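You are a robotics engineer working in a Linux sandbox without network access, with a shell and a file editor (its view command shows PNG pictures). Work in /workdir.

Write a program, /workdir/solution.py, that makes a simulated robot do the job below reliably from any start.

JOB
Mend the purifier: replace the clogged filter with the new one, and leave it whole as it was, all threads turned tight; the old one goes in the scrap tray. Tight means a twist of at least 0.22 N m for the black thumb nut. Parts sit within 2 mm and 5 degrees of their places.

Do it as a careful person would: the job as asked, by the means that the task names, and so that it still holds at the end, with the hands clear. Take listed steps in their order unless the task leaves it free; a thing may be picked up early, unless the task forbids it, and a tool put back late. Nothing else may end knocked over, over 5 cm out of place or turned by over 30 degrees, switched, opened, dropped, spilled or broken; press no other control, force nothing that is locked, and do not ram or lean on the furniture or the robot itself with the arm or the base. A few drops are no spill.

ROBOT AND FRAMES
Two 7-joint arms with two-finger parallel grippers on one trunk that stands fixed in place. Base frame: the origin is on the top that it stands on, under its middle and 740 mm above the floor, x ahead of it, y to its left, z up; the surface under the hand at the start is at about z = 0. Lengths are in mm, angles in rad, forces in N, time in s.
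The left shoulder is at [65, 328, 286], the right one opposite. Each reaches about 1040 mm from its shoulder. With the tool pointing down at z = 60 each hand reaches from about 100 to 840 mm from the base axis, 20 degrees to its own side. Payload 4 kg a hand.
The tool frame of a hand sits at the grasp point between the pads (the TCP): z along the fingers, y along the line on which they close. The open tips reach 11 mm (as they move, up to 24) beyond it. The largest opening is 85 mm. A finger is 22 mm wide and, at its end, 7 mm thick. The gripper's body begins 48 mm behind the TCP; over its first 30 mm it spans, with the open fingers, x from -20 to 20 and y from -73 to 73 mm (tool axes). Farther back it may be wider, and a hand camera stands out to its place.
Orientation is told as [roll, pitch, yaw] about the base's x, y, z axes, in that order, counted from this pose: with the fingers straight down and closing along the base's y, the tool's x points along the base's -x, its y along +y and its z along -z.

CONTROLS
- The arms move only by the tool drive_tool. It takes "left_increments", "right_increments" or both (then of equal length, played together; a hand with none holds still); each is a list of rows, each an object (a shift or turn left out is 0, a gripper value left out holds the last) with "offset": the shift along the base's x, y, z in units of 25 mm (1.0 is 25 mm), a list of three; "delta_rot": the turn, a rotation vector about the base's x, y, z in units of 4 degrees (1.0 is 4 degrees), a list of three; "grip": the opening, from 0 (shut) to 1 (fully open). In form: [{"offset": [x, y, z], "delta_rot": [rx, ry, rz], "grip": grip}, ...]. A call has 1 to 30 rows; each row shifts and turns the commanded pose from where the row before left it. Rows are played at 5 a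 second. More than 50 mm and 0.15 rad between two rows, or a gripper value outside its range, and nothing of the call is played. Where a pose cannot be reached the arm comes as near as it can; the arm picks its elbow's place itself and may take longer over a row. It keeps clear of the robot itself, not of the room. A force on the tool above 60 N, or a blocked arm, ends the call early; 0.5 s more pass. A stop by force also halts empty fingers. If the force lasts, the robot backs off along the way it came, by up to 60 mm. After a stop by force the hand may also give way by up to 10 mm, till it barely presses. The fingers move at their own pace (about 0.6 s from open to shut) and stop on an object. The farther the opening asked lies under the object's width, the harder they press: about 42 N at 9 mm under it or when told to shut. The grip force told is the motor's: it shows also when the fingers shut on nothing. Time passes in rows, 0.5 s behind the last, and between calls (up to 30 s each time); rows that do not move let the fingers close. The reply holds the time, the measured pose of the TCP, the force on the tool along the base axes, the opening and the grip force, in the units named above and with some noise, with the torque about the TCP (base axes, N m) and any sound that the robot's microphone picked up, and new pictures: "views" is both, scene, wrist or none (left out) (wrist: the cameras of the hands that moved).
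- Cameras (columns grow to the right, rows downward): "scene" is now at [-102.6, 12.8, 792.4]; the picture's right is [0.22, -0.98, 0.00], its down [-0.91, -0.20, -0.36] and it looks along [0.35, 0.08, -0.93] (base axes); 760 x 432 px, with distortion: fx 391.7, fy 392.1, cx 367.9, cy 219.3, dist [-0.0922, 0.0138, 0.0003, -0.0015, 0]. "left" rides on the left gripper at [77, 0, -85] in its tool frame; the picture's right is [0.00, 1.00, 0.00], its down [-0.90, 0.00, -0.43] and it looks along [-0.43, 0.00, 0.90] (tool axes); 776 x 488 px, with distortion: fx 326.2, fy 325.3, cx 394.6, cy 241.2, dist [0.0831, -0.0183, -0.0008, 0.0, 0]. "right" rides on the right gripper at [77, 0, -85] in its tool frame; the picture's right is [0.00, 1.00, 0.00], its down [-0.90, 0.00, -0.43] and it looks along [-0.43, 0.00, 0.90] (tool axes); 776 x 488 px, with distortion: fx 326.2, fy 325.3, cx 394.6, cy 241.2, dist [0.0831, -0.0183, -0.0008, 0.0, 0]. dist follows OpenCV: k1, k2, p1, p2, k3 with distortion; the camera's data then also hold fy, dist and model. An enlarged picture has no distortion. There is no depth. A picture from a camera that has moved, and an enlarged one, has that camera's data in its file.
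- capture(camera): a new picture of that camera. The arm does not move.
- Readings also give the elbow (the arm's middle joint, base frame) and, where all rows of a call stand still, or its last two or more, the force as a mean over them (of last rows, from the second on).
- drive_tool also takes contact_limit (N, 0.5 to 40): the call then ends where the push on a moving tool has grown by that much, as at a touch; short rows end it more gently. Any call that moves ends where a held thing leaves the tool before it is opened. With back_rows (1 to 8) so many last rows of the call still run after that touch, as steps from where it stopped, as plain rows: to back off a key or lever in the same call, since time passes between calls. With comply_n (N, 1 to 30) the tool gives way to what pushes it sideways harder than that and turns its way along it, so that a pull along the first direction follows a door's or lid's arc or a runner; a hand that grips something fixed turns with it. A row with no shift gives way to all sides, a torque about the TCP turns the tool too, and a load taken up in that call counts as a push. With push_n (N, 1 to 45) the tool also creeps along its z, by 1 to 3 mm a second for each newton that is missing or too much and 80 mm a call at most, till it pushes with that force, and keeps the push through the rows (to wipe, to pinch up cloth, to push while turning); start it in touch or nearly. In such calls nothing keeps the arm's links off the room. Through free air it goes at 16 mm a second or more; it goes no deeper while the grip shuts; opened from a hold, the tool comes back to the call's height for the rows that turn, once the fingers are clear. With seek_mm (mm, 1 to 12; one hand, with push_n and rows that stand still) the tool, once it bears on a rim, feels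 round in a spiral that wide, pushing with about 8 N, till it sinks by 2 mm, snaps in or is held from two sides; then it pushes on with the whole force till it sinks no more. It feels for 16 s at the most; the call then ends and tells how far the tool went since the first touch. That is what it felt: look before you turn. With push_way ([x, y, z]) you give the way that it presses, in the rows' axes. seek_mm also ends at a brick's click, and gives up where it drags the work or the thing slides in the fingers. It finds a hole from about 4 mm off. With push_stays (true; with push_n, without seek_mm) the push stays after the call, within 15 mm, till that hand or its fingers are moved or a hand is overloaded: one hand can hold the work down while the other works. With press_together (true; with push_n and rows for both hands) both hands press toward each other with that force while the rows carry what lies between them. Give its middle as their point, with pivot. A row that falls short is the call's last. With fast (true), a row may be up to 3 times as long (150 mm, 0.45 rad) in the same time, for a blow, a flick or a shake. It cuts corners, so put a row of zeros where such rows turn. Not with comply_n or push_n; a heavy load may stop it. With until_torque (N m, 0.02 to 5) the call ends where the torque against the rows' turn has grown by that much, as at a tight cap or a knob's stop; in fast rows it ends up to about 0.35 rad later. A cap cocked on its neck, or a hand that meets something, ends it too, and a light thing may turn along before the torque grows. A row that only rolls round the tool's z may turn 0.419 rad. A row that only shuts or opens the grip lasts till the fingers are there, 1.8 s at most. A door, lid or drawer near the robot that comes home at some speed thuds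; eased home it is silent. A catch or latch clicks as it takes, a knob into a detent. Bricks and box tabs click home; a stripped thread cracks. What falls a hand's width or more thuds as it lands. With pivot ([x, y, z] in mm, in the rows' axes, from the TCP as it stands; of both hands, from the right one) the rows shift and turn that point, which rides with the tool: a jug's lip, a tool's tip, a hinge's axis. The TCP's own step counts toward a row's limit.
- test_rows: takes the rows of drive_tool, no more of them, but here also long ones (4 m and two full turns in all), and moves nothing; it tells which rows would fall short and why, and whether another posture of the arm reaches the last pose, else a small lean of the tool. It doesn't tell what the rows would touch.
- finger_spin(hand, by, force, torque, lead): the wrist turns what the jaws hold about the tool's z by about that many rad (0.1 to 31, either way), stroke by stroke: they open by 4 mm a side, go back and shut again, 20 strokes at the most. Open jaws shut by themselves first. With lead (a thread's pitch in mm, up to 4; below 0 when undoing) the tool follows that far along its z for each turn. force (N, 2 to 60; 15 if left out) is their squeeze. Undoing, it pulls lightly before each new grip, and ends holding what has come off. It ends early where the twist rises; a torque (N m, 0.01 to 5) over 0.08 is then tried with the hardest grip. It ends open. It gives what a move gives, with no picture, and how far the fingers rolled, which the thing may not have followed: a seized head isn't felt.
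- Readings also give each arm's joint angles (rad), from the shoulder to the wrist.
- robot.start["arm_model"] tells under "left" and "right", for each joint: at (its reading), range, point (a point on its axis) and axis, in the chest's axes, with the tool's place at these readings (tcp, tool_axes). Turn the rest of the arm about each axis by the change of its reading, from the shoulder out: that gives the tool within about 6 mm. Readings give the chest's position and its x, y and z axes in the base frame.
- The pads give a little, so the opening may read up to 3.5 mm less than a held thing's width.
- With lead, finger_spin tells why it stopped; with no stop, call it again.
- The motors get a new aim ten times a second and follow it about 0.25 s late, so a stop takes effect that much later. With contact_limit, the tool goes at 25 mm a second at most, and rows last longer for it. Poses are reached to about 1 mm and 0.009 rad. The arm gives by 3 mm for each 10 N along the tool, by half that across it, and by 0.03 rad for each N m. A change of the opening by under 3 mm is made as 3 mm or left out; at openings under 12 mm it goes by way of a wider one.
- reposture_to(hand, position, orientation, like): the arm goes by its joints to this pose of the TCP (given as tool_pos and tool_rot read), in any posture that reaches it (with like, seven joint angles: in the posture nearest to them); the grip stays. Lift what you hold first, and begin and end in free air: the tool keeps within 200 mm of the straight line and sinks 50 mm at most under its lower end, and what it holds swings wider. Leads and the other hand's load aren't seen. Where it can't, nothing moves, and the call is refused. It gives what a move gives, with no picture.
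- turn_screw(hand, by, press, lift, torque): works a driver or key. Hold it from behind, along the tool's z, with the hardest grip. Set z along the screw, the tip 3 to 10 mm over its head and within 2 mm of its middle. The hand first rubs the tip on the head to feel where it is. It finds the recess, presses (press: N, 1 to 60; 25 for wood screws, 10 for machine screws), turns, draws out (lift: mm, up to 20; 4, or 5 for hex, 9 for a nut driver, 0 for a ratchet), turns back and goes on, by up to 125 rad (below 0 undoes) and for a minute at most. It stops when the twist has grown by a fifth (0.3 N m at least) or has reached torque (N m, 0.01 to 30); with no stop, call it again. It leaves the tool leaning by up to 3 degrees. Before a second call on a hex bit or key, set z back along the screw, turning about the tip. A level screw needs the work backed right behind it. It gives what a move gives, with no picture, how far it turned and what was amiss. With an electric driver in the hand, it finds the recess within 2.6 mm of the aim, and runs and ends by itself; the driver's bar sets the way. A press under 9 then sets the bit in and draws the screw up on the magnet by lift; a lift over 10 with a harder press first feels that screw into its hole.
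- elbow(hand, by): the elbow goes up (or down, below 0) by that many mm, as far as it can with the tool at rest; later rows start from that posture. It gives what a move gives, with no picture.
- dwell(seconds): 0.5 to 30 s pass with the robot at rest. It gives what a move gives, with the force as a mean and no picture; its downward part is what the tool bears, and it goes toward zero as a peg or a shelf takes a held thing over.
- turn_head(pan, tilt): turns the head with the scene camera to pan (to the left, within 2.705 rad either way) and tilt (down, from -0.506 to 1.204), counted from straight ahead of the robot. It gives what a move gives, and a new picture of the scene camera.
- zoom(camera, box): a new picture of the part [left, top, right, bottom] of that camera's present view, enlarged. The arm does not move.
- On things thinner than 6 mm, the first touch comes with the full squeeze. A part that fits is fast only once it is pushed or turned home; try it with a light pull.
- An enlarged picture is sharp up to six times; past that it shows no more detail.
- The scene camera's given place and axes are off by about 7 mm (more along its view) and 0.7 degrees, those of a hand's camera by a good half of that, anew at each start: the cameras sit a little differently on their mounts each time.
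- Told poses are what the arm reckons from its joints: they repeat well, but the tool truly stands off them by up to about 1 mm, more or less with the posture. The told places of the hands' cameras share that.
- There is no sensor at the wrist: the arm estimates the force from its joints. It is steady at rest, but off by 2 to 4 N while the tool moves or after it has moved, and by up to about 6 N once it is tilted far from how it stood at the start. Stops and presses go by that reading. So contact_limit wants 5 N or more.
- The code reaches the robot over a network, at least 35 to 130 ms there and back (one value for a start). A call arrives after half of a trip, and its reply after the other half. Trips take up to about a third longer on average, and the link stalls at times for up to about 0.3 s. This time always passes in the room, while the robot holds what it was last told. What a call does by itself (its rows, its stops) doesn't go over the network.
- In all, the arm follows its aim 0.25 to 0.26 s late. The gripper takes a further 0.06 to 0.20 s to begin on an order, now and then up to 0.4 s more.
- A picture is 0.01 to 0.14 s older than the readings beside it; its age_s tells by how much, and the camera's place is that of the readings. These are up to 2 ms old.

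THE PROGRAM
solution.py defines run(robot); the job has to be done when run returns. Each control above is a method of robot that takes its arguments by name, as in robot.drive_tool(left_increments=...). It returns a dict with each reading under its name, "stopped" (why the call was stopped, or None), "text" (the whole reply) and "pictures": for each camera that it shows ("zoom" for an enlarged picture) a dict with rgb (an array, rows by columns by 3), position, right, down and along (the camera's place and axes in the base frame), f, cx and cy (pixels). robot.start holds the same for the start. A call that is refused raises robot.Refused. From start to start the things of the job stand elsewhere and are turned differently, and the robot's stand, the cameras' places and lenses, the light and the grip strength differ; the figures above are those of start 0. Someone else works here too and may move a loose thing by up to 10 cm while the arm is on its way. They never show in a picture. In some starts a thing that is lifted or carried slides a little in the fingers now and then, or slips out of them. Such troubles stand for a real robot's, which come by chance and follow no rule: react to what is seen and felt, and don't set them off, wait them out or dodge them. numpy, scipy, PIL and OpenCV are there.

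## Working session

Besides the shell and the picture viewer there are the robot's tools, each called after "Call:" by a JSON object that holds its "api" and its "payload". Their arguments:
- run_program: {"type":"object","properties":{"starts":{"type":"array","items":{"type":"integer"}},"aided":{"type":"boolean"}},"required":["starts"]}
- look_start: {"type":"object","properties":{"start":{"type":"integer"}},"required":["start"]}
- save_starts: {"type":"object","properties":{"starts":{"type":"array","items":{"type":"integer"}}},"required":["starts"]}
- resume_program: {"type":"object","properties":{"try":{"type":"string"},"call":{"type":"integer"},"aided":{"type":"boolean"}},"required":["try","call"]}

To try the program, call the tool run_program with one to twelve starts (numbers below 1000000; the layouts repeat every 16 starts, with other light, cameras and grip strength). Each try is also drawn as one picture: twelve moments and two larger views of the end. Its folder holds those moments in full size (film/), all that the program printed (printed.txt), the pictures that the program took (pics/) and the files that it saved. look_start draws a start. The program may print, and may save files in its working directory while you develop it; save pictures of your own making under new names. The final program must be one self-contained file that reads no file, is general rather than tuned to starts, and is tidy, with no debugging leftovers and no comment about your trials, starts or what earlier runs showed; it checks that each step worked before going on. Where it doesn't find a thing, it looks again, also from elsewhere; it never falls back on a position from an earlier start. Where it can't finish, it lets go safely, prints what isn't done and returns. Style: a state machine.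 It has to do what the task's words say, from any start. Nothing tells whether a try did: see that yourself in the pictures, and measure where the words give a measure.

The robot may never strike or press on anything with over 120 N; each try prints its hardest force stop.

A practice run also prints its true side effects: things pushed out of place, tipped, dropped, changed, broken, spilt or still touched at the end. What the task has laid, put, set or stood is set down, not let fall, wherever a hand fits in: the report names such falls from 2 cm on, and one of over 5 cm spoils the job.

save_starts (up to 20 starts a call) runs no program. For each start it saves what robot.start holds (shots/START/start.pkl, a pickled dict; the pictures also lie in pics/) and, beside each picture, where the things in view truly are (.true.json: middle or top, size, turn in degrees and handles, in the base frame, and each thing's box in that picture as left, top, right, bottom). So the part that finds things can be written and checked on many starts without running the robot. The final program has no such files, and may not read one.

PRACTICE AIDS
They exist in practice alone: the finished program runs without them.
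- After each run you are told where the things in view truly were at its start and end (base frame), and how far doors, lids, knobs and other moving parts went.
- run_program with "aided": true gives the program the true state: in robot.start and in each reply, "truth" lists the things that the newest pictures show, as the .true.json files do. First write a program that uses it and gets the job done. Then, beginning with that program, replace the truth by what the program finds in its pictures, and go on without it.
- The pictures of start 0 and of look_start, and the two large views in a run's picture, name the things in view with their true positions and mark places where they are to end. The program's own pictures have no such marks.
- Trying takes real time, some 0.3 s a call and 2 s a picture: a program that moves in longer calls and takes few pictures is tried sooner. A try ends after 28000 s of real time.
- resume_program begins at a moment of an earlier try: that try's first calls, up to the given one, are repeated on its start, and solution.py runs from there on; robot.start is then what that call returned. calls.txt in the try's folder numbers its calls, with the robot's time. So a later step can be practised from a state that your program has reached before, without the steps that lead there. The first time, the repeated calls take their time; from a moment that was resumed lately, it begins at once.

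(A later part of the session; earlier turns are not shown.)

```bash
cd /workdir; ls; ls src dev; wc -l src/*.py solution.py; cat dev/build.sh
```

```text
__pycache__
dev
mont.py
pics
runs
shots
solution.py
src
src_v1
start0
dev:
base.py
build.sh
c.sh
cand.py
data.py
debug.py
draw.py
ed.py
lib.py
mont.py
rerun.py
roomview.py
show.sh
sv.py
tol.py
x_drop.py
x_look.py
x_resume.py
x_shapes.py
x_slip.py

src:
a_head.py
b_things.py
c_vision.py
d_room.py
e_arm.py
f_bench.py
g_worker.py
h_task.py
    52 src/a_head.py
   177 src/b_things.py
   308 src/c_vision.py
   150 src/d_room.py
   366 src/e_arm.py
   104 src/f_bench.py
   325 src/g_worker.py
   262 src/h_task.py
  1744 solution.py
  3488 total
#!/bin/bash
# build.sh [debug|final] [extra files]
cd /workdir; m=$1; shift
cat src/[a-y]_*.py > solution.py
[ "$m" = debug ] && cat dev/debug.py "$@" >> solution.py
python -m py_compile solution.py && wc -l solution.py
```

```bash
cd /workdir; cat src/a_head.py src/b_things.py
```

```text
"""Replace the purifier's clogged filter.

The program is a state machine (class Mender). Lengths are in mm, angles in rad,
forces in N, and places are in the robot's base frame.
"""
import contextlib
import itertools
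import math
from collections import Counter
from dataclasses import dataclass, replace
from enum import Enum
from functools import partial

import cv2
import numpy as np
from scipy import ndimage
from scipy.optimize import least_squares
from scipy.spatial.transform import Rotation

UP = np.array([0.0, 0.0, 1.0])
FLAT = np.array([1.0, 1.0, 0.0])
LYING = math.pi / 2     # the tilt of a part that lies on its side
TOOL_DOWN = np.diag([-1.0, 1.0, -1.0])


def wrapped(angle, period=2 * math.pi):
    return (angle + period / 2) % period - period / 2


def length(vectors):
    return np.linalg.norm(vectors, axis=-1)


def turning(yaw, tilt=0.0):
    """The matrix that tilts about y and then turns about the vertical."""
    c, s, ct, st = math.cos(yaw), math.sin(yaw), math.cos(tilt), math.sin(tilt)
    return np.array([[c * ct, -s, c * st], [s * ct, c, s * st], [-st, 0.0, ct]])


def spokes(angles):
    """Level unit vectors at these bearings."""
    return np.stack([np.cos(angles), np.sin(angles), np.zeros(len(angles))], -1)


def circle(count):
    return spokes(np.arange(count) * 2 * math.pi / count)


def level_grid(centre, reach, step):
    """Points of a level square round the centre; rows run along x and columns along y."""
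    ticks = np.arange(-math.ceil(reach / step), math.ceil(reach / step) + 1) * step
    return np.stack(np.meshgrid(ticks, ticks, [0.0], indexing="ij"), -1)[:, :, 0] + centre


# ---------------------------------------------------------------- the things of the job

@dataclass
class Place:
    """Where a thing is."""
    position: np.ndarray    # the middle of a part, or of a slab's underside
    yaw: float = 0.0        # of a slab's sides, or of the way that a tipped part's top points
    tilt: float = 0.0       # of a part's axis from upright
    support: float = 0.0    # share of its edges that the pictures bear out

    @property
    def axes(self):
        return turning(self.yaw, self.tilt)

    @property
    def axis(self):
        return self.axes[:, 2]

    @property
    def upright(self):
        return self.axis[2] > 0.7

    @property
    def lying(self):
        return abs(self.axis[2]) <= 0.7

    @property
    def skew(self):
        """By how much it is off standing on an end or lying on its side."""
        return wrapped(self.tilt, LYING)

    @property
    def askew(self):
        return abs(self.skew) > 1e-6

    @property
    def tipped(self):
        """Whether its yaw matters."""
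        return self.lying or self.askew


def box_distance(offsets, yaw, half, corner):
    """Signed distance, seen from above, to a rectangle with round corners."""
    local = np.abs(offsets @ turning(yaw))[..., :2] - (np.asarray(half) - corner)
    return length(np.maximum(local, 0)) + np.minimum(local.max(-1), 0) - corner


@dataclass(frozen=True)
class Slab:
    """A coloured thing whose outline is a rectangle with round corners."""
    name: str
    half: tuple
    corner: float
    rim: float          # height of the outline
    wall: tuple         # how far down and in its colour goes on from there
    floor: float        # height of the face on which other things rest
    tint: tuple         # weights of red, green and blue that set it off from the table
    covered: float      # radius of the middle that other parts may cover
    roughness: float    # how far the real outline strays from this shape
    reversible = False

    def distance(self, place, points):
        return box_distance(points - place.position, place.yaw, self.half, self.corner)

    def top(self, place):
        return self.rim + 3

    def outline(self, place, eye):
        """Points of the outline, anticlockwise, its directions there, and which the eye can see."""
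        inner = np.array([*self.half, 0.0]) - self.corner * FLAT
        points, normals = [], []
        for side in range(4):
            arc = spokes((side + np.linspace(0, 1, 8)) * math.pi / 2)
            here, there = np.sign(arc[3]) * inner, np.sign(np.cross(UP, arc[3])) * inner
            line = np.linspace(here, there, 22)[1:-1]
            normals += [arc, np.tile(arc[-1], (len(line), 1))]
            points += [here + self.corner * arc, line + self.corner * arc[-1]]
        points = np.vstack(points) @ place.axes.T + place.position + self.rim * UP
        normals, (down, inward) = np.vstack(normals) @ place.axes.T, self.wall
        wall_shows = np.sum((eye - points) * (down * normals - inward * UP), 1) > 0
        points -= wall_shows[:, None] * (down * UP + inward * normals)
        return points, np.cross(UP, normals), np.ones(len(points), bool)


@dataclass(frozen=True)
class Part:
    """A round part that sits on the purifier's rod."""
    name: str
    radius: float
    height: float
    rings: tuple        # circular edges: radius, height, and the slopes of the normals of the faces there
    flank: tuple        # its side: radius, lowest and highest height
    seat: float         # height of its underside on the purifier
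    bite: float         # height at which the ends of the pads take it
    opening: float      # of the fingers round it
    roughness: float    # how far the real outline strays from this shape
    shade: tuple        # bounds of its brightness against what lies round it
    warmth: tuple = (-0.2, 0.2)     # bounds of how much redder than blue it is
    reversible: bool = False
    tint = None

    @property
    def attitudes(self):
        """Pairs of yaw and tilt in which it can come to rest."""
        ends = 1 if self.reversible else 2
        return ([(0.0, end * math.pi) for end in range(ends)]
                + [(step * math.pi / 12, LYING) for step in range(12 * ends)])

    @property
    def propped_attitudes(self):
        """Pairs of yaw and tilt in which it can only lean on something."""
        tilts = [step * math.pi / 10 for step in range(1, 5 if self.reversible else 10) if step != 5]
        return [(yaw, tilt) for tilt in tilts
                for yaw in np.linspace(0, 2 * math.pi, round(24 * math.sin(tilt)), endpoint=False)]

    def rise(self, tilt):
        """How high its middle is over its lowest point."""
        return self.radius * abs(math.sin(tilt)) + self.height / 2 * abs(math.cos(tilt))

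    def resting(self, point, floor, yaw=0.0, tilt=0.0):
        return Place(point * FLAT + (floor + self.rise(tilt)) * UP, yaw, tilt)

    def underside(self, place):
        return place.position[2] - self.rise(place.tilt)

    def top(self, place):
        return place.position[2] + self.rise(place.tilt)

    def distance(self, place, points):
        half = self.rise(place.tilt + math.pi / 2), self.radius
        corner = min(half) * abs(math.cos(place.tilt))
        return box_distance(points - place.position, place.yaw, half, corner)

    def outline(self, place, eye):
        """Points of its edges, their directions there, and which the eye can see."""
        eye = (eye - place.position) @ place.axes + self.height / 2 * UP
        points, directions, seen = [], [], []
        for radius, height, *slopes in self.rings:
            out = circle(16 if radius < 8 else 32 if radius < 22 else 48)
            ring = height * UP + radius * out
            sight = (eye - ring) / length(eye - ring)[:, None]
            facing = [np.sum(sight * (math.cos(s) * out + math.sin(s) * UP), 1) for s in np.radians(slopes)]
            points.append(ring)
            directions.append(np.cross(UP, out))
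            seen.append(np.max(facing, 0) > 0.08)
        radius, low, high = self.flank
        aside = math.hypot(*eye[:2])
        heights = np.arange(low + 2, high, 3.0)[:, None] * UP
        for out in spokes(math.atan2(eye[1], eye[0]) + np.array([-1, 1]) * math.acos(radius / max(aside, radius))):
            points.append(radius * out + heights)
            directions.append(np.tile(UP, (len(heights), 1)))
            seen.append(np.full(len(heights), aside > 0.7 * length(eye)))
        points = (np.vstack(points) - self.height / 2 * UP) @ place.axes.T + place.position
        return points, np.vstack(directions) @ place.axes.T, np.concatenate(seen)


HOUSING = Slab("purifier housing", (62.7, 62.7), 16.3, 30.8, (0.0, 0.0), 34.0, (-1.0, 0.0, 1.0), 42.0, 0.6)
TRAY = Slab("scrap tray", (74.5, 59.6), 10.2, 34.0, (30.8, 0.6), 4.0, (1.0, -1.0, 0.0), 0.0, 1.2)
NUT = Part("thumb nut", 17.7, 18.0,
           rings=((17.0, 17.3, 90, 0), (17.1, 4.5, -90, 0), (4.1, 18.0, 90), (9.5, 0.0, -90), (4.1, 0.0, -90)),
           flank=(17.5, 4.0, 18.0), seat=90.0, bite=14.5, opening=56.0, roughness=0.9, shade=(0.0, 0.85),
           warmth=(-0.2, 0.55))
GUARD = Part("filter guard", 35.0, 56.0,
             rings=((34.7, 42.8, 60, 0), (20.7, 54.5, 90, 0), (4.3, 55.8, 90), (34.8, 0.0, -90, 0)),
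             flank=(34.8, 0.0, 43.0), seat=34.0, bite=27.0, opening=85.0, roughness=0.9, shade=(0.4, 9.0))
NEW_FILTER = Part("new filter", 28.0, 40.0,
                  rings=((27.7, 40.0, 90, 0), (10.7, 40.0, 90), (27.7, 0.0, -90, 0), (10.7, 0.0, -90)),
                  flank=(27.5, 0.0, 40.0), seat=34.0, bite=23.0, opening=78.0, roughness=0.4, shade=(0.5, 9.0),
                  reversible=True)
OLD_FILTER = replace(NEW_FILTER, name="clogged filter", shade=(0.0, 9.0), warmth=(0.2, 1.0))
PARTS = (NUT, GUARD, OLD_FILTER, NEW_FILTER)
ASSEMBLY = [NEW_FILTER, GUARD, NUT]     # what is to sit on the rod, from below
ROD_RADIUS, ROD_TOP = 4.0, 102.0
THREAD_TOP = 97.0       # the nut's underside where its thread begins to take
THREAD_PITCH = 1.25
```

```bash
cd /workdir; cat src/c_vision.py
```

```text
# ---------------------------------------------------------------- seeing

FAINT_EDGE = 0.005      # change per pixel of the root of the brightness
POSE_DOUBT = 0.5        # by how much two views of a thing may disagree
LEAST_SUPPORT = 0.5     # share of a thing's outline that has to lie on edges of the picture


class View:
    """A picture, scaled so that the grey table is about 1, with the place of its camera."""

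    def __init__(self, picture, mount=None):
        rgb = np.asarray(picture["rgb"], np.float32)
        some = rgb[::4, ::4].reshape(-1, 3)
        top = some.max(1)
        grey = some[(top > 45) & (some.min(1) > 0.72 * top)]
        self.rgb = rgb / (np.median(grey, 0) if len(grey) > 200 else np.float32(120))
        self.hidden = np.zeros(rgb.shape[:2], np.uint8)
        self.told_origin = np.asarray(picture["position"], float)
        self.told_axes = np.column_stack([picture[k] for k in ("right", "down", "along")])
        self.focal = np.array([picture["f"], picture.get("fy", picture["f"])])
        self.centre = np.array([picture["cx"], picture["cy"]])
        self.dist = np.asarray(picture.get("dist", np.zeros(5)), float)
        self.grains = {}
        self.height_doubt = 8.0 if mount is None else 0.4
        self.remount(np.zeros(6) if mount is None else mount)

    def remount(self, mount):
        """Correct the camera's told place by a shift and a turn in its own axes."""
        self.origin = self.told_origin + self.told_axes @ mount[:3]
        self.axes = self.told_axes @ Rotation.from_rotvec(mount[3:]).as_matrix()

    def project(self, points):
        """Pixels of points; those out of the lens's field land outside the picture."""
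        local = (points - self.origin) @ self.axes
        depth = np.maximum(local[..., 2], 1e-6)
        x, y = np.clip(local[..., 0] / depth, -1.6, 1.6), np.clip(local[..., 1] / depth, -1.2, 1.2)
        k1, k2, p1, p2, k3 = self.dist
        r2 = x * x + y * y
        gain = 1 + r2 * (k1 + r2 * (k2 + r2 * k3))
        u = x * gain + 2 * p1 * x * y + p2 * (r2 + 2 * x * x)
        v = y * gain + 2 * p2 * x * y + p1 * (r2 + 2 * y * y)
        return np.where(local[..., 2:] > 1.0, np.stack([u, v], -1) * self.focal + self.centre, -1000.0)

    def scale(self, point):
        """Pixels per millimetre at a point."""
        return self.focal[0] / length(point - self.origin)

    def hide(self, points):
        """Leave out of account what lies behind the convex body with these corners."""
        cv2.fillConvexPoly(self.hidden, cv2.convexHull(self.project(points).astype(np.int32)), 1)

    def hide_part(self, part, place, margin=3.0):
        ends = [(part.radius + margin) * circle(16) + end * (part.height / 2 + margin) * UP for end in (-1, 1)]
        self.hide(place.position + np.vstack(ends) @ place.axes.T)

    def colour(self, pixels):
        """The middling colour at a two-dimensional array of pixels."""
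        colours, visible = self.sample(pixels)
        return np.median(colours[visible | ~visible.any()], 0)

    def sample(self, pixels, image=None):
        """Colours at a two-dimensional array of pixels, and which of them are in plain sight."""
        pixels = pixels.astype(np.float32)
        image = self.rgb if image is None else image
        values = cv2.remap(image, pixels, None, cv2.INTER_LINEAR, borderMode=cv2.BORDER_REPLICATE)
        return values, cv2.remap(self.hidden, pixels, None, cv2.INTER_NEAREST, borderValue=1) == 0

    def agreement(self, pixels, across, blur):
        """From -1 to 1: whether clear edges near the pixels lie square to the directions `across`."""
        if blur not in self.grains:
            soft = cv2.GaussianBlur(np.sqrt(self.rgb), (0, 0), 0.8)
            down, right = np.gradient(soft, axis=(0, 1))
            products = np.dstack([(a * b).mean(-1) for a, b in ((right, right), (down, down), (right, down))])
            xx, yy, xy = np.moveaxis(cv2.GaussianBlur(products, (0, 0), blur), -1, 0)
            self.grains[blur] = np.dstack([xx - yy, 2 * xy]) / (xx + yy + FAINT_EDGE ** 2)[..., None]
        grain, visible = self.sample(pixels, self.grains[blur])
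        x, y = across.T
        return grain[..., 0] * (x * x - y * y) + grain[..., 1] * 2 * x * y, visible


def traced(view, thing, place):
    """A thing's outline: its points, their pixels, the directions out across it there, and which show."""
    points, directions, seen = thing.outline(place, view.origin)
    pixels = view.project(points)
    along = view.project(points + 0.3 * directions) - pixels
    along /= length(along)[:, None] + 1e-9
    return points, pixels, np.stack([-along[:, 1], along[:, 0]], 1), seen


def correlate(image, kernel):
    return cv2.filter2D(image.astype(np.float32), -1, kernel.astype(np.float32),
                        borderType=cv2.BORDER_CONSTANT)


def peaks(score, least, most, apart):
    """Indices of the highest scores that lie so many cells apart."""
    score = score.copy()
    for _ in range(most):
        row, column = np.unravel_index(score.argmax(), score.shape)
        if score[row, column] > least:
            yield row, column
        score[max(row - apart, 0):row + apart, max(column - apart, 0):column + apart] = least


def guess_slab(view, slab, centre, reach):
    """Rough places at which the picture shows a patch of the slab's colour and shape."""
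    step = 3.0
    grid = level_grid(centre * FLAT, reach + 100, step)
    likeness = 1.0
    for height in {slab.rim, slab.rim - slab.wall[0]}:
        colours, visible = view.sample(view.project(grid + height * UP))
        brightest = colours.max(-1)
        tinted = np.clip((colours @ slab.tint / (brightest + 0.1) - 0.08) / 0.2, 0, 1)
        likeness = np.minimum(likeness, np.where(visible & (brightest > 0.15), tinted - 0.35, 0.0))
    window = level_grid(np.zeros(3), 115, step)
    yaws = np.arange(0, math.pi / (2 if slab.half[0] == slab.half[1] else 1), math.radians(6))
    scores = []
    for yaw in yaws:
        distance = slab.distance(Place(np.zeros(3), yaw), window)
        inside = (distance < 0) & (length(window) >= slab.covered)
        margin = (distance > 0) & (distance < 14)
        scores.append(correlate(likeness, inside / inside.sum() - margin / margin.sum()))
    best, which = np.max(scores, 0), np.argmax(scores, 0)
    return [Place(grid[index], yaws[which[index]]) for index in peaks(best, 0.2, 8, 14)]


def guess_part(view, part, centre, reach, attitudes, floor):
    """Rough places at which the picture shows the part's edges and colour.

    `attitudes` are the pairs of yaw and tilt to try; `floor` gives the height of what lies under points.
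    """
    step, tile = 2.0, min(reach, 40.0)
    for middle in level_grid(centre * FLAT, reach - tile, 2 * tile).reshape(-1, 3):
        grid = level_grid(middle, tile, step)
        grid[..., 2] = floor(grid)
        if view.scale(middle) < 0.35 or not view.sample(view.project(grid + part.height * UP))[1].any():
            continue
        blur = max(1.0, round(step * view.scale(middle)) / 2)
        guesses = []
        for yaw, tilt in attitudes:
            place = part.resting(middle, floor(middle), yaw, tilt)
            points, _, across, seen = traced(view, part, place)
            middles = grid + part.rise(tilt) * UP
            pixels = view.project(middles.reshape(-1, 1, 3) + (points - place.position)[seen][::2])
            agreement, visible = view.agreement(pixels, across[seen][::2], blur)
            score = (agreement * visible).sum(1) / np.maximum(visible.sum(1), 0.6 * visible.shape[1])
            score = score.reshape(grid.shape[:2])
            guesses += [Place(middles[index], yaw, tilt, score[index]) for index in peaks(score, 0.25, 3, 3)]
        guesses.sort(key=lambda guess: -guess.support)
        likely = (guess for guess in guesses if has_colour_of(view, part, guess))
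        yield from itertools.islice(likely, min(2 + len(attitudes) // 2, 14))


def warmth(colour):
    return (colour[..., 0] - colour[..., 2]) / (colour.max(-1) + 0.1)


def has_colour_of(view, part, place):
    """Whether the colours at a place are the part's own, not those of a print or of another part."""
    rim = cv2.convexHull(traced(view, part, place)[1].astype(np.float32))[:, 0]
    middle = rim.mean(0)
    body = view.colour(middle + np.multiply.outer([0.55, 0.7, 0.8], rim - middle))
    around = middle + np.multiply.outer([1.3, 1.6], rim - middle)
    if part.underside(place) < 15 and np.mean(warmth(view.sample(around)[0]) < -0.25) > 0.7:
        return False
    around = view.colour(around)
    return (part.warmth[0] < warmth(body) < part.warmth[1]
            and part.shade[0] * around.mean() < body.mean() < part.shade[1] * around.mean())


def right_way_round(view, part, place):
    """False for a nut that is taken to be upright but shows its brass boss, or the other way round."""
    if part is not NUT or place.lying:
        return True
    brass = warmth(view.colour(view.project(place.position + 9 * UP + 6.8 * circle(24)[None]))) > 0.22
    return brass != place.upright


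def match_edges(view, thing, place, reach):
    """For each point of the outline, the picture's edge within `reach` pixels across it.

    Gives the edges' pixels, the directions across them, which were found and which were in sight.
    """
    _, pixels, across, seen = traced(view, thing, place)
    along = across[:, ::-1] * [1, -1]
    steps = np.arange(-reach - 2, reach + 2.1, 0.5)
    lines = pixels[:, None] + across[:, None] * steps[:, None]
    samples = [view.sample(lines + along[:, None] * side) for side in (-1.5, 0.0, 1.5)]
    colours, visible = np.mean([s[0] for s in samples], 0), samples[1][1]
    if thing.tint:
        slope, faintest = -ndimage.gaussian_filter1d(colours @ thing.tint, 1.6, axis=1, order=1), 0.015
    else:
        change = ndimage.gaussian_filter1d(np.sqrt(colours), 1.6, axis=1, order=1)
        slope, faintest = np.sqrt((change ** 2).mean(-1)), 0.003
    before, here, after = slope[:, 3:-5], slope[:, 4:-4], slope[:, 5:-3]
    merit = np.where((here > before) & (here >= after), here, 0.0) * np.exp(-(steps[4:-4] / reach) ** 2)
    rows, best = np.arange(len(pixels)), merit.argmax(1)
    before, here, after = before[rows, best], here[rows, best], after[rows, best]
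    between = np.clip(0.5 * (before - after) / np.minimum(before - 2 * here + after, -1e-9), -1, 1)
    edges = pixels + across * (steps[best + 4] + 0.5 * between)[:, None]
    seen &= visible[:, len(steps) // 2 - 4:len(steps) // 2 + 5].all(1)
    found = seen & (merit[rows, best] > 0) & (here > faintest)
    found &= view.agreement(edges[None], across, 1.0)[0][0] > 0.3
    return edges, across, found, seen


def edge_misses(view, thing, place, matched):
    """How many pixels each point of the outline lies off its matched edge."""
    edges, across, found, _ = matched
    return np.sum((view.project(thing.outline(place, view.origin)[0]) - edges) * across, 1) * found


def softened(misses, softness):
    """Misses in which those far over `softness` count for little."""
    misses = np.concatenate(misses) / softness
    return np.sign(misses) * np.sqrt(np.log1p(misses ** 2)) * softness


def support(view, thing, place, reach, slack):
    """The share of the outline that lies on edges of the picture, in the direction in which that is least."""
    _, across, found, seen = matched = match_edges(view, thing, place, reach)
    close = found & (np.abs(edge_misses(view, thing, place, matched)) < slack)
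    weights = (across @ circle(16)[:8, :2].T) ** 2
    return np.min(close @ weights / np.maximum(seen @ weights, 8.0))


def fit(views, thing, start, doubt):
    """The place near `start` at which the thing's outline lies best on the pictures' edges.

    `doubt` tells how far x, y, z, yaw and tilt may be off.
    """
    def place(state):
        return Place(state[:3], *state[3:])

    def residuals(state):
        misses = [edge_misses(view, thing, place(state), found) for view, found in zip(views, matched)]
        return np.append(softened(misses, max(0.5, reach / 4)) / (2 * slack), (state - origin) / doubt)

    state = origin = np.append(start.position, [start.yaw, start.tilt])
    slack = max(1.0, (thing.roughness + POSE_DOUBT * (len(views) > 1)) * views[0].scale(start.position))
    for reach in np.array([12.0, 6.0, 4.0, 2.5][0 if thing.tint else 1:]) + 2 * (slack - 1):
        matched = [match_edges(view, thing, place(state), reach) for view in views]
        state = least_squares(residuals, state, x_scale=doubt, max_nfev=10).x
    return Place(state[:3], *state[3:], min(support(view, thing, place(state), reach, slack) for view in views))


def find(view, thing, centre, reach, attitudes=None, floor=None):
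    """The places near the centre at which the picture shows a thing, the likeliest first."""
    if thing.tint:
        guesses = guess_slab(view, thing, centre, reach)
    else:
        guesses = guess_part(view, thing, centre, reach, attitudes, floor)
    places = []
    for guess in guesses:
        yaw_doubt = 0.3 if thing.tint or guess.tipped else 1e-3
        place = fit([view], thing, guess, [8.0, 8.0, view.height_doubt, yaw_doubt, 1e-3])
        sight = place.position - view.origin
        place.position = view.origin + sight * (guess.position - view.origin)[2] / sight[2]
        place.tilt = guess.tilt
        if place.support >= LEAST_SUPPORT and (thing.tint or right_way_round(view, thing, place)):
            places.append(place)
    return sorted(places, key=lambda place: length(place.position - centre) / 2000 - place.support)


def triangulate(views, part, centre, attitudes, floor):
    """The places near the centre that all views bear out, with the part's height and tilt left free."""
    doubt = [8.0, 8.0, 8.0, 0.5, 0.2]
    for view in views:
        for guess in guess_part(view, part, centre, 40.0, attitudes, floor):
            place = fit([view], part, guess, doubt)
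            if place.support > LEAST_SUPPORT / 2:
                place = fit(views, part, place, doubt)
            if place.support >= LEAST_SUPPORT and all(right_way_round(each, part, place) for each in views):
                yield place


def changes(before, after, points, size):
    """How much two views differ round each point of a grid, over a patch of about so many cells."""
    logs = [np.log(view.sample(view.project(points), cv2.GaussianBlur(view.rgb, (0, 0), 0.8))[0] + 0.1)
            for view in (before, after)]
    difference = logs[1] - logs[0]
    difference -= cv2.GaussianBlur(difference.clip(-0.05, 0.05), (0, 0), 3 * size)
    return cv2.GaussianBlur(np.abs(difference).max(-1), (0, 0), size / 2)


def calibrate(views, places):
    """A hand camera's mount error and the housing's place, from views of it from several sides.

    Also gives the worst view's typical miss in pixels.
    """
    matched = [match_edges(view, HOUSING, place, 2.5) for view, place in zip(views, places)]
    state = np.concatenate([np.zeros(6), places[0].position[:2], [places[0].yaw]])
    scale = np.array([6.0, 6.0, 6.0, 0.012, 0.012, 0.012, 5.0, 5.0, 0.05])

    def housing(state):
        return Place(np.append(state[6:8], 0.0), state[8])

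    def misses(state):
        for view in views:
            view.remount(state[:6])
        return [edge_misses(view, HOUSING, housing(state), found) for view, found in zip(views, matched)]

    for softness in (5.0, 1.0, 0.4):
        state = least_squares(lambda s: np.append(softened(misses(s), softness), s[:6] / scale[:6]), state,
                              x_scale=scale, max_nfev=30).x
    return state[:6], housing(state), max(np.percentile(np.abs(miss), 70) for miss in misses(state))
```

```bash
cd /workdir; cat src/d_room.py src/e_arm.py
```

```text
# ---------------------------------------------------------------- the room

def tool_axes(poses):
    """Tool axes of poses, each given as [x, y, z, yaw, lean about the closing axis]."""
    poses = np.asarray(poses)
    matrices = Rotation.from_euler("yz", poses.reshape(-1, 5)[:, [4, 3]]).as_matrix()
    return (matrices @ TOOL_DOWN).reshape(*poses.shape[:-1], 3, 3)


def finger_reach(gap):
    """How far the fingertips stand beyond the grasp point."""
    return 25.0 - gap ** 2 / 640


def hand_balls(gap):
    """Balls that cover the hand, its camera and the wrist: x, y, z in the tool's axes, and radius."""
    half, tip = gap / 2, finger_reach(gap)
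    finger = np.array([[6, half + 3, tip - 5, 5], [-6, half + 3, tip - 5, 5], [0, half + 7, tip - 22, 11],
                       [0, half + 11, -25, 15], [0, 0.4 * half + 38, -60, 20]])
    body = [[78, 0, -95, 30], [0, 0, -90, 44], [0, 0, -140, 46], [0, 0, -195, 48], [0, 0, -250, 48],
            [0, 0, -310, 52]]
    return np.vstack([finger, finger * [1, -1, 1, 1], body])


class Room:
    """Where the table is bare, and what the hand has to keep clear of."""

    STEP, LAYER = 4.0, 14.0
    REACH = 520.0
    CENTRE = np.array([150.0, 0.0, 0.0])
    OWN_SPACE = (350.0, 400.0)      # half length and width of what the robot's arms need round the centre
    CLUTTER_FOOT, CLUTTER_SLOPE, CLUTTER_TOP, CLUTTER_MARGIN = 40.0, 3.2, 280.0, 5.0

    def __init__(self, view, places, shoulders):
        """Map the table from a view of the scene; `places` tells where the job's things are."""
        self.view, self.places = view, places
        self.posts = [(np.zeros(3), 46.0, 230.0), (230 * UP, 40.0, 900.0)]    # foot, radius, top
        self.posts += [(shoulder * FLAT, 48.0, 330.0) for shoulder in shoulders]
        self.grid = level_grid(self.CENTRE, self.REACH, self.STEP)
        for thing, place in places.items():
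            rim = (thing.outline(place, view.origin)[0] - place.position) * FLAT * 1.2 + place.position * FLAT
            view.hide(np.vstack([rim, rim + (thing.top(place) + 8) * UP]))
        view.hide(places[HOUSING].position + 110 * UP + 30 * circle(12))
        pixels = view.project(self.grid)
        known = cv2.remap(view.hidden, pixels.astype(np.float32), None, cv2.INTER_NEAREST) > 0
        for foot, radius, _ in self.posts:
            if foot[2] == 0:
                view.hide(np.vstack([foot + (radius + 12) * circle(12) + z * UP for z in (0, 330)]))
        visible = view.sample(pixels)[1]
        samples = [view.sample(view.project(self.grid + offset))[0] for offset in 1.4 * circle(4)]
        colours = cv2.GaussianBlur(np.mean(samples, 0), (0, 0), 0.7)
        light = colours.mean(-1)
        change = np.hypot(*np.gradient(np.log(light + 0.05), self.STEP))
        plain = visible & (change < 0.011) & (np.ptp(colours, axis=-1) < 0.18 * light)
        labels, _ = ndimage.label(ndimage.binary_opening(plain, iterations=2))
        beside = labels[ndimage.binary_dilation(known, iterations=4) & (labels > 0)]
        counts = np.bincount(beside, minlength=1)
        table = np.isin(labels, np.flatnonzero(counts > 0.15 * counts.max())) & (labels > 0)
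        level = np.median(light[table]) if table.any() else 1.0
        bare = self.opened(self.closed(table | known, 10), 10)
        tall = self.opened(self.closed(visible & ~bare & (light > 0.6 * level), 30), 30) & ~bare
        self.bare_depth = self.depth(bare) - self.depth(~bare)
        self.table_depth = self.depth(self.closed(bare, 40))
        self.clutter_distance = self.distance_from_clutter(tall, view.origin)

    def shift(self, offset):
        self.grid = self.grid + offset
        self.view.origin = self.view.origin + offset

    def distance_from_clutter(self, tall, eye):
        """Distances, layer by layer, from what fills the cells that tall things hide from the eye.

        Such things are taken to rise steeply from the edge that faces the eye.
        """
        away = (self.grid - eye) * FLAT
        away /= length(away)[..., None] + 1e-9
        heights = np.arange(0, 2 * self.CLUTTER_TOP, self.LAYER)
        setbacks = np.maximum(heights - self.CLUTTER_FOOT, 0) / self.CLUTTER_SLOPE
        filled = np.dstack([tall & (self.at(1.0 * tall, self.grid - setback * away) > 0.5) for setback in setbacks])
        filled[..., heights > self.CLUTTER_TOP] = False
        filled[0, 0, 0] = True
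        return ndimage.distance_transform_edt(~filled, (self.STEP, self.STEP, self.LAYER))

    def depth(self, mask):
        """How far each cell lies inside the mask."""
        return ndimage.distance_transform_edt(mask) * self.STEP

    def opened(self, mask, radius):
        return self.depth(self.depth(mask) <= radius) <= radius

    def closed(self, mask, radius):
        return ~self.opened(~mask, radius)

    def at(self, field, points):
        cells = (points - self.grid[0, 0]) / [self.STEP, self.STEP, self.LAYER]
        return ndimage.map_coordinates(field, np.moveaxis(cells, -1, 0)[:field.ndim], order=1, mode="nearest")

    def wall_distance(self, points):
        """Beyond the robot's own space, a wall may stand wherever the table ends."""
        return np.maximum(-box_distance(points - self.CENTRE, 0.0, self.OWN_SPACE, 0.0),
                          self.at(self.table_depth, points) - 15)

    def clearance(self, poses, gap, worked_on=()):
        """The least distance between the hand at each pose and anything but the parts worked on."""
        hand = hand_balls(gap)
        balls = poses[..., None, :3] + np.einsum("...ij,bj->...bi", tool_axes(poses), hand[:, :3])
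        height = balls[..., 2]
        gaps = [self.at(self.clutter_distance, balls) - self.CLUTTER_MARGIN, self.wall_distance(balls)]
        for foot, radius, top in self.posts:
            aside = length((balls - foot) * FLAT) - radius
            gaps.append(np.maximum(aside, np.maximum(height - top, foot[2] - height)))
        blocks = [(thing.distance(place, balls), thing.top(place), thing is TRAY)
                  for thing, place in self.places.items() if thing not in worked_on]
        blocks.append((length((balls - self.places[HOUSING].position) * FLAT) - ROD_RADIUS, ROD_TOP, False))
        for aside, top, hollow in blocks:
            aside = np.abs(aside + 2) - 2 if hollow else aside
            gaps.append(np.hypot(np.maximum(aside, 0), np.maximum(height - top, 0)))
        gaps.append(np.where(hand[:, 3] >= 20, height, np.inf))
        return (np.min(gaps, 0) - hand[:, 3]).min(-1)

    def parking_spots(self, part, shoulder):
        """Bare spots for a part: first those that are roomy, handy for an arm and near the purifier."""
        points = self.grid[::3, ::3].reshape(-1, 3)
        free = [self.at(self.bare_depth, points) - 10, self.at(self.clutter_distance, points) - 35]
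        free += [length(points - foot) - radius - 30 for foot, radius, _ in self.posts]
        apart = {thing: thing.distance(place, points) for thing, place in self.places.items() if thing is not part}
        free = np.min(free + list(apart.values()), 0) - part.radius
        way = length(points - self.places[HOUSING].position)
        merit = np.minimum(free, 50) - 0.12 * way
        merit -= 0.5 * np.maximum(np.abs(length(points - shoulder * FLAT) - 460) - 170, 0)
        for thing, distance in apart.items():
            if isinstance(thing, Part):
                merit -= 0.5 * np.maximum(80 + part.radius - distance, 0)
        merit[(free < 12) | (way > 380)] = -np.inf
        while merit.max() > -np.inf:
            spot = points[merit.argmax()]
            yield spot
            merit[length(points - spot) < 45] = -np.inf

    def news(self, view, part):
        """Points of the table at which a view of the scene differs from the first, as if a part were there."""
        change = changes(self.view, view, self.grid + part.height / 2 * UP, part.radius / self.STEP)
        return self.grid[(change > 0.06) & (change == ndimage.maximum_filter(change, 9)) & (self.bare_depth > -40)]

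    def lookouts(self):
        """Points from above which the table round the robot can be seen."""
        points = level_grid(self.CENTRE, 400, 200.0).reshape(-1, 3)
        return points[(self.at(self.bare_depth, points) > -60) & (self.wall_distance(points) > 100)]


# ---------------------------------------------------------------- moving

class Setback(Exception):
    """A step did not work; the state machine recovers and takes it up again."""


class NoWay(Setback):
    """This arm cannot get there."""


@dataclass
class Station:
    """A point on which a spot of the hand, or of its load, is to come down."""
    point: np.ndarray
    spot: tuple = (0.0, 0.0, 0.0)   # in the tool's axes
    gap: float = 85.0               # of the fingers there
    worked_on: tuple = ()           # things that the hand is meant to come close to
    roll: float = None              # the last joint's angle there, if it matters
    yaw: float = None               # the hand's yaw there, if one is preferred

    def pose(self, yaw, lean):
        """The hand's pose there, or one for each of several yaws."""
        poses = np.stack(np.broadcast_arrays(*self.point, yaw, lean), -1)
        poses[..., :3] -= tool_axes(poses) @ self.spot
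        return poses


@dataclass
class Load:
    """A part in the fingers."""
    part: Part
    middle: np.ndarray      # in the tool's axes
    slant: float            # the lean of the hand at which it is upright
    tilt: float             # at which it is to be set down

    @property
    def lean(self):
        """Of the hand, for setting it down."""
        return self.slant + self.tilt

    def place(self, pose):
        """Where it is when the hand is at this pose."""
        return Place(pose[:3] + tool_axes(pose) @ self.middle, pose[3], pose[4] - self.slant)


def pad_spot(part):
    """The point midway between the ends of the pads, in the tool's axes, when they hold that part."""
    return 0.0, 0.0, finger_reach(2 * part.radius) - 11.0


def raised(pose, height):
    """The same pose at another height."""
    return np.concatenate([pose[:2], [height], pose[3:]])


def rows_through(poses):
    """One row of drive_tool for each step from pose to pose."""
    axes = Rotation.from_matrix(tool_axes(poses))
    turns = np.degrees((axes[1:] * axes[:-1].inv()).as_rotvec()) / 4
    shifts = np.diff(np.asarray(poses)[:, :3], axis=0) / 25
    return [{"offset": shift.tolist(), "delta_rot": turn.tolist()} for shift, turn in zip(shifts, turns)]


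class Arm:
    """One arm with its hand and camera. Poses are [x, y, z, yaw, lean]."""

    TRAVEL = 165.0          # the grasp point's height between places, at which a part clears the rod
    LINKS = np.array([421.0, 314.0, 310.0])     # upper arm, forearm, and from the wrist to the grasp point
    FULL_OPENING = 85.0

    def __init__(self, robot, side):
        self.robot, self.side = robot, side
        self.sign = 1 if side == "right" else -1
        model = robot.start["arm_model"][side]
        self.shoulder = np.array([*model["point"][0][:2], 0.0]) + robot.start["chest position"]
        self.mount = None       # the error of its camera's told place, once that is measured
        self.load = None
        self.parked = False
        self.idle_twist = 0.0   # what the torque about the vertical reads with the fingers empty
        self.reading = robot.start
        self.aim = self.pose
        self.forget_aim()

    # what the arm tells

    def read(self, name):
        return np.array(self.reading[f"{self.side}_{name}"], float)

    @property
    def gap(self):
        return float(self.read("finger_gap"))

    @property
    def pose(self):
        _, pitch, yaw = self.read("tool_rot")
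        return np.append(self.read("tool_pos"), [yaw, pitch])

    @property
    def twist(self):
        """The torque with which the hand turns something clockwise."""
        return self.read("moment")[2] - self.idle_twist

    def forget_aim(self):
        """Take the measured pose for the commanded one, after a move that ended on its own."""
        self.aim, self.aim_roll = self.aim + self.offset(), self.read("tool_rot")[0]

    def spans(self, part):
        return abs(self.gap - 2 * part.radius + 0.7) < 3.5

    def call(self, control, **arguments):
        """Use a control that moves the arm; gives why it was stopped, if it was."""
        self.reading = getattr(self.robot, control)(**arguments)
        stopped = self.reading["stopped"]
        if self.read("grasp_force") < 2:
            self.idle_twist += 0.08 * self.twist
        if self.load and (not self.spans(self.load.part) or "left the tool" in (stopped or "")):
            part, self.load = self.load.part, None
            self.forget_aim()
            raise Setback(f"the {part.name} has slipped out of the fingers")
        return stopped

    def look(self):
        """A view from the hand's camera, with the fingers and their load left out of account."""
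        view = View(self.robot.capture(camera=self.side)["pictures"][self.side], self.mount)
        axes, half, tip = tool_axes(self.pose), self.gap / 2, finger_reach(self.gap)
        for side in (-1, 1):
            corners = [[x, side * y, z] for x in (-14, 14)
                       for y, z in ((half - 2, tip), (half + 10, tip), (half - 2, -40), (half + 45, -40))]
            view.hide(self.pose[:3] + np.array(corners) @ axes.T)
        if self.load:
            self.check_load(view)
            view.hide_part(self.load.part, self.load.place(self.pose))
        return view

    def check_load(self, view):
        """See whether the load has slid or turned in the fingers, and if so take that into account."""
        load, held = self.load, self.load.place(self.pose)
        starts = [replace(held, position=held.position - slide * UP) for slide in (0, 4, 8, 12)]
        seen = max((fit([view], load.part, start, [2.0, 2.0, 3.0, 1e-3, 0.08]) for start in starts),
                   key=lambda place: place.support)
        strayed = length(seen.position - held.position) > 2.5 or abs(seen.tilt - held.tilt) > 0.08
        if seen.support > LEAST_SUPPORT and strayed:
            load.middle = (seen.position - self.pose[:3]) @ tool_axes(self.pose) * [1, 0, 1]
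            load.slant = self.pose[4] - seen.tilt

    # plain moves

    def drive(self, poses, opening=None, **options):
        """Play one row for each pose; gives why the move ended early, if it did."""
        rows = rows_through([self.aim, *poses])
        level = -math.degrees(self.aim_roll) / 4 * turning(self.aim[3], self.aim[4])[:, 0]
        rows[0]["delta_rot"] = (rows[0]["delta_rot"] + level).tolist()
        if opening is not None:
            rows[0]["grip"] = min(opening / self.FULL_OPENING, 1.0)
        for first in range(0, len(rows), 30):
            stopped = self.call("drive_tool", **{f"{self.side}_increments": rows[first:first + 30]}, **options)
            if stopped:
                self.forget_aim()
                return stopped
        self.aim, self.aim_roll = np.array(poses[-1], float), 0.0
        return None

    def steps_to(self, waypoints, stride):
        """Poses along the waypoints, at most a stride apart, easing out at the end."""
        chain = np.array([self.aim, *waypoints])
        legs = np.diff(chain, axis=0)
        lengths = np.maximum(length(legs[:, :3]) / stride, length(legs[:, 3:]) / 0.125) + 1e-6
        marks = np.append(0.0, np.cumsum(lengths))
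        whole = math.ceil(marks[-1])
        stops = np.linspace(0, marks[-1], whole + 1)[1:]
        if whole > 1:
            stops = np.insert(stops, -1, marks[-1] * (1 - 0.3 / whole))
        return np.stack([np.interp(stops, marks, column) for column in chain.T], 1)

    def move(self, *waypoints, opening=None, stride=28.0):
        """Go through free air, and make sure that the hand arrived."""
        poses = self.steps_to(waypoints, stride)
        for leg in np.array_split(poses, math.ceil(len(poses) / 9)):
            stopped = self.drive(leg, opening)
            if stopped or length(self.offset()[:3]) > 8 or length(self.offset()[3:]) > 0.08:
                self.forget_aim()
                raise Setback(f"the {self.side} hand did not arrive ({stopped or 'it fell short'})")
            self.tuck_elbow()

    def tuck_elbow(self):
        """Raise the elbow if it has swung outward, as it does when the hand rolls; a wall may be close."""
        outward = self.sign * np.cross(self.wrist_offset(self.aim), UP)
        swing = (self.read("elbow") - self.shoulder) @ outward / length(outward)
        if self.aim[2] > self.TRAVEL - 10 and not -120 < swing < 55:
            if self.call("elbow", hand=self.side, by=400):
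                self.forget_aim()

    def offset(self):
        """How far the hand stands off its aim."""
        offset = self.pose - self.aim
        offset[3] = wrapped(offset[3])
        return offset

    def settle(self, pose):
        """Go to a nearby pose and trim the hand's place to within a fraction of a millimetre."""
        self.move(pose, stride=20.0)
        for _ in range(3):
            if length(self.offset()[:2]) < 0.5 and abs(self.offset()[2]) < 0.8:
                break
            self.aim[:3] += 0.6 * self.offset()[:3]
            self.move(pose)

    def rise(self, height=TRAVEL):
        if self.aim[2] < height - 1:
            self.move(raised(self.aim, height), stride=25.0)

    def feel_down(self, height, limit):
        """Sink to a height, slowly at the end; gives whether something was touched on the way."""
        start = self.aim[2]
        slow = max(min(start - height, 18.0), 0.1)
        heights = np.concatenate([np.arange(start, height + slow, -5.0)[1:],
                                  np.linspace(height + slow, height, math.ceil(slow / 2.5) + 1)])
        return bool(self.drive([raised(self.aim, z) for z in heights], contact_limit=limit))

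    def grip(self, opening):
        self.drive([self.aim], opening)

    def get_up(self):
        """Rise, with a step aside if the robot itself is in the way."""
        for aside in (np.zeros(3), *(12 * circle(8))):
            goal = raised(self.aim, self.TRAVEL) + [*aside, 0, 0]
            if self.aim[2] < self.TRAVEL - 5 and self.can_follow([goal]):
                self.move(goal, stride=20.0)
        if self.aim[2] < self.TRAVEL - 5:
            raise Setback(f"the {self.side} hand cannot rise")

    def fold(self, inward, bends):
        """Go by the joints to a posture with the whole arm in one upright plane, so that the elbow stays in."""
        slopes, bearing = np.cumsum(bends), self.sign * inward
        hand = turning(bearing) @ [np.sin(slopes) @ self.LINKS, 0.0, np.cos(slopes) @ self.LINKS]
        stopped = self.call("reposture_to", hand=self.side, position=(self.shoulder + hand).tolist(),
                            orientation=[0.0, math.pi - slopes[2], wrapped(bearing + math.pi)],
                            like=[inward, bends[0], 0.0, bends[1], 0.0, bends[2], 0.0])
        self.forget_aim()
        if stopped:
            raise Setback(f"the {self.side} arm did not fold ({stopped})")

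    def park(self):
        """Go up and lean the arm back, out of the way of the other one and of the scene camera."""
        if not self.parked:
            self.drive(self.steps_to([raised(self.aim, max(self.aim[2], 380.0))], 35.0))
            self.fold(0.0, (-0.5, 1.3, 1.55))
            self.grip(20.0)
            self.parked = True

    def unpark(self):
        if self.parked:
            self.parked = False
            self.fold(0.76, (0.35, 1.35, math.pi - 1.7))

    # planning

    def wrist_offset(self, poses):
        return poses[..., :3] - self.LINKS[2] * tool_axes(poses)[..., 2] - self.shoulder

    def within_reach(self, poses):
        """Whether the wrist is neither too far nor so near that the elbow has to stand out."""
        offset = self.wrist_offset(poses)
        return (length(offset) > 246) & (length(offset) < 710) & (length(offset * FLAT) > 200)

    def wrist_roll(self, poses):
        """The last joint's angle, about, at poses that are reached from the present one."""
        here, there = self.wrist_offset(self.aim), self.wrist_offset(poses)
        swing = np.arctan2(there[..., 1], there[..., 0]) - math.atan2(here[1], here[0])
        return self.read("joint angles")[6] + self.sign * (poses[..., 3] - self.aim[3] - swing)

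    def clearance(self, room, poses, gap, worked_on=()):
        """The hand's clearance in the room and from the other arm, which stands upright on its shoulder."""
        hand = hand_balls(gap)
        balls = poses[..., None, :3] + np.einsum("...ij,bj->...bi", tool_axes(poses), hand[:, :3])
        other = length((balls - self.shoulder * [1, -1, 1]) * FLAT) - hand[:, 3] - 52
        return np.minimum(room.clearance(poses, gap, worked_on), other.min(-1))

    def stances(self, room, station, yaw, lean):
        """Poses at a station as (cost, pose), leaving out those that cannot work. Without a yaw, any will do."""
        if yaw is None:
            middle = self.aim[3] + (0.0 if station.yaw is None else wrapped(station.yaw - self.aim[3]))
            yaws = middle + np.arange(-36, 37) * math.radians(15)
        else:
            yaws = self.aim[3] + wrapped(yaw - self.aim[3]) + np.array([-2, 0, 2]) * math.pi
        poses = station.pose(yaws, lean)
        rise = np.maximum(self.TRAVEL - poses[0, 2], 0)
        shaft = np.array([poses + [0, 0, share * rise, 0, 0] for share in (0.0, 0.2, 0.5, 1.0)])
        free = self.clearance(room, shaft, station.gap, station.worked_on).min(0)
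        stretch = length(self.wrist_offset(shaft))
        roll = self.wrist_roll(poses)
        cost = (np.maximum(30 - free, 0) / 8 + np.maximum(8 - free, 0) + np.maximum(285 - stretch.min(0), 0) / 12
                + 2 * np.maximum(np.abs(roll) - 2, 0) + 4 * abs(lean) + 3 * lean ** 2)
        if station.roll is not None:
            cost += 3 * np.abs(roll - station.roll)
        if station.yaw is not None:
            cost += 4 * (np.abs(wrapped(yaws - station.yaw)) > 0.01)
        usable = (free > 0) & self.within_reach(shaft).all(0) & (np.abs(roll) < 2.8)
        return list(zip(cost[usable], poses[usable]))

    def routes(self, room, start, goal, gap):
        """Lists of waypoints that lead to a pose through clear air: a few that differ, the best first."""
        share = np.linspace(0, 1, 6)[1:, None]
        points = level_grid(np.array([250.0, 0.0, 0.0]), 270, 90.0).reshape(-1, 3)
        vias = [(start + goal) / 2]
        for point, lift, turn in itertools.product(points, (0.0, 120.0), (0.0, 0.5, 1.0)):
            vias.append([*point[:2], vias[0][2] + lift, *(start + turn * (goal - start))[3:]])
        vias = np.array(vias)
        paths = np.concatenate([start + share * (vias - start)[:, None],
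                                vias[:, None] + share * (goal - vias)[:, None]], 1)
        free = self.clearance(room, paths[:, :-1], gap)
        stretch = length(self.wrist_offset(paths))
        cost = (length((vias - start)[:, :3]) + length((goal - vias)[:, :3])) / 100
        cost += (np.maximum(45 - free, 0) ** 2).sum(1) / 400 + np.maximum(290 - stretch, 0).sum(1) / 30
        cost[(free.min(1) < 0) | ~self.within_reach(paths).all(1)] = np.inf
        for _ in range(3):
            best = cost.argmin()
            if cost[best] < np.inf:
                yield list(paths[best])
            cost[length((vias - vias[best])[:, :3]) < 100] = np.inf

    def can_follow(self, waypoints):
        rows = rows_through([self.aim, *waypoints])
        return "fall short" not in self.robot.test_rows(**{f"{self.side}_increments": rows})["text"]

    def way_to(self, room, station, pose, before=()):
        """Waypoints to above a pose at a station, tested with some leeway down to that pose; or None."""
        above = raised(pose, max(pose[2], self.TRAVEL))
        leeway = [end + [*aside, 0, 0] for end in (above, pose) for aside in 8 * circle(4)]
        for route in self.routes(room, before[-1] if before else self.aim, above, station.gap):
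            if self.can_follow([*before, *route, *leeway]):
                return route
        return None

    def approach(self, room, station, grasps=((None, 0.0, 0.0),), onward=None):
        """Go above a station, in a stance that also lets the hand go on to the onward one.

        Each grasp gives a yaw (or None), a lean, and the lean for later; gives that of the one chosen.
        """
        self.unpark()
        choices = []
        for yaw, lean, later in grasps:
            seconds = self.stances(room, onward, None, later) if onward else [(6 * later ** 2, None)]
            for (cost, first), (more, second) in itertools.product(self.stances(room, station, yaw, lean), seconds):
                turn = abs(first[3] - self.aim[3]) + (abs(second[3] - first[3]) if onward else 0)
                choices.append((cost + more + 0.25 * turn, first, second, later))
        failed, ways = [], {}
        for _, first, second, later in sorted(choices, key=lambda choice: choice[0]):
            if any(pose is not None and length((pose - bad)[3:] * [1, 3]) < 0.3 and length((pose - bad)[:3]) < 20
                   for bad in failed for pose in (first, second)):
                continue
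            if len(failed) > 30:
                break
            if tuple(first) not in ways:
                ways[tuple(first)] = self.way_to(room, station, first)
            way = ways[tuple(first)]
            if way is None:
                failed.append(first)
            elif onward and not self.way_to(room, onward, second, [*way, first, way[-1]]):
                failed.append(second)
            else:
                self.move(*way, opening=None if self.load else station.gap)
                return later
        raise NoWay(f"no way for the {self.side} hand to {np.round(station.point).tolist()}")
```

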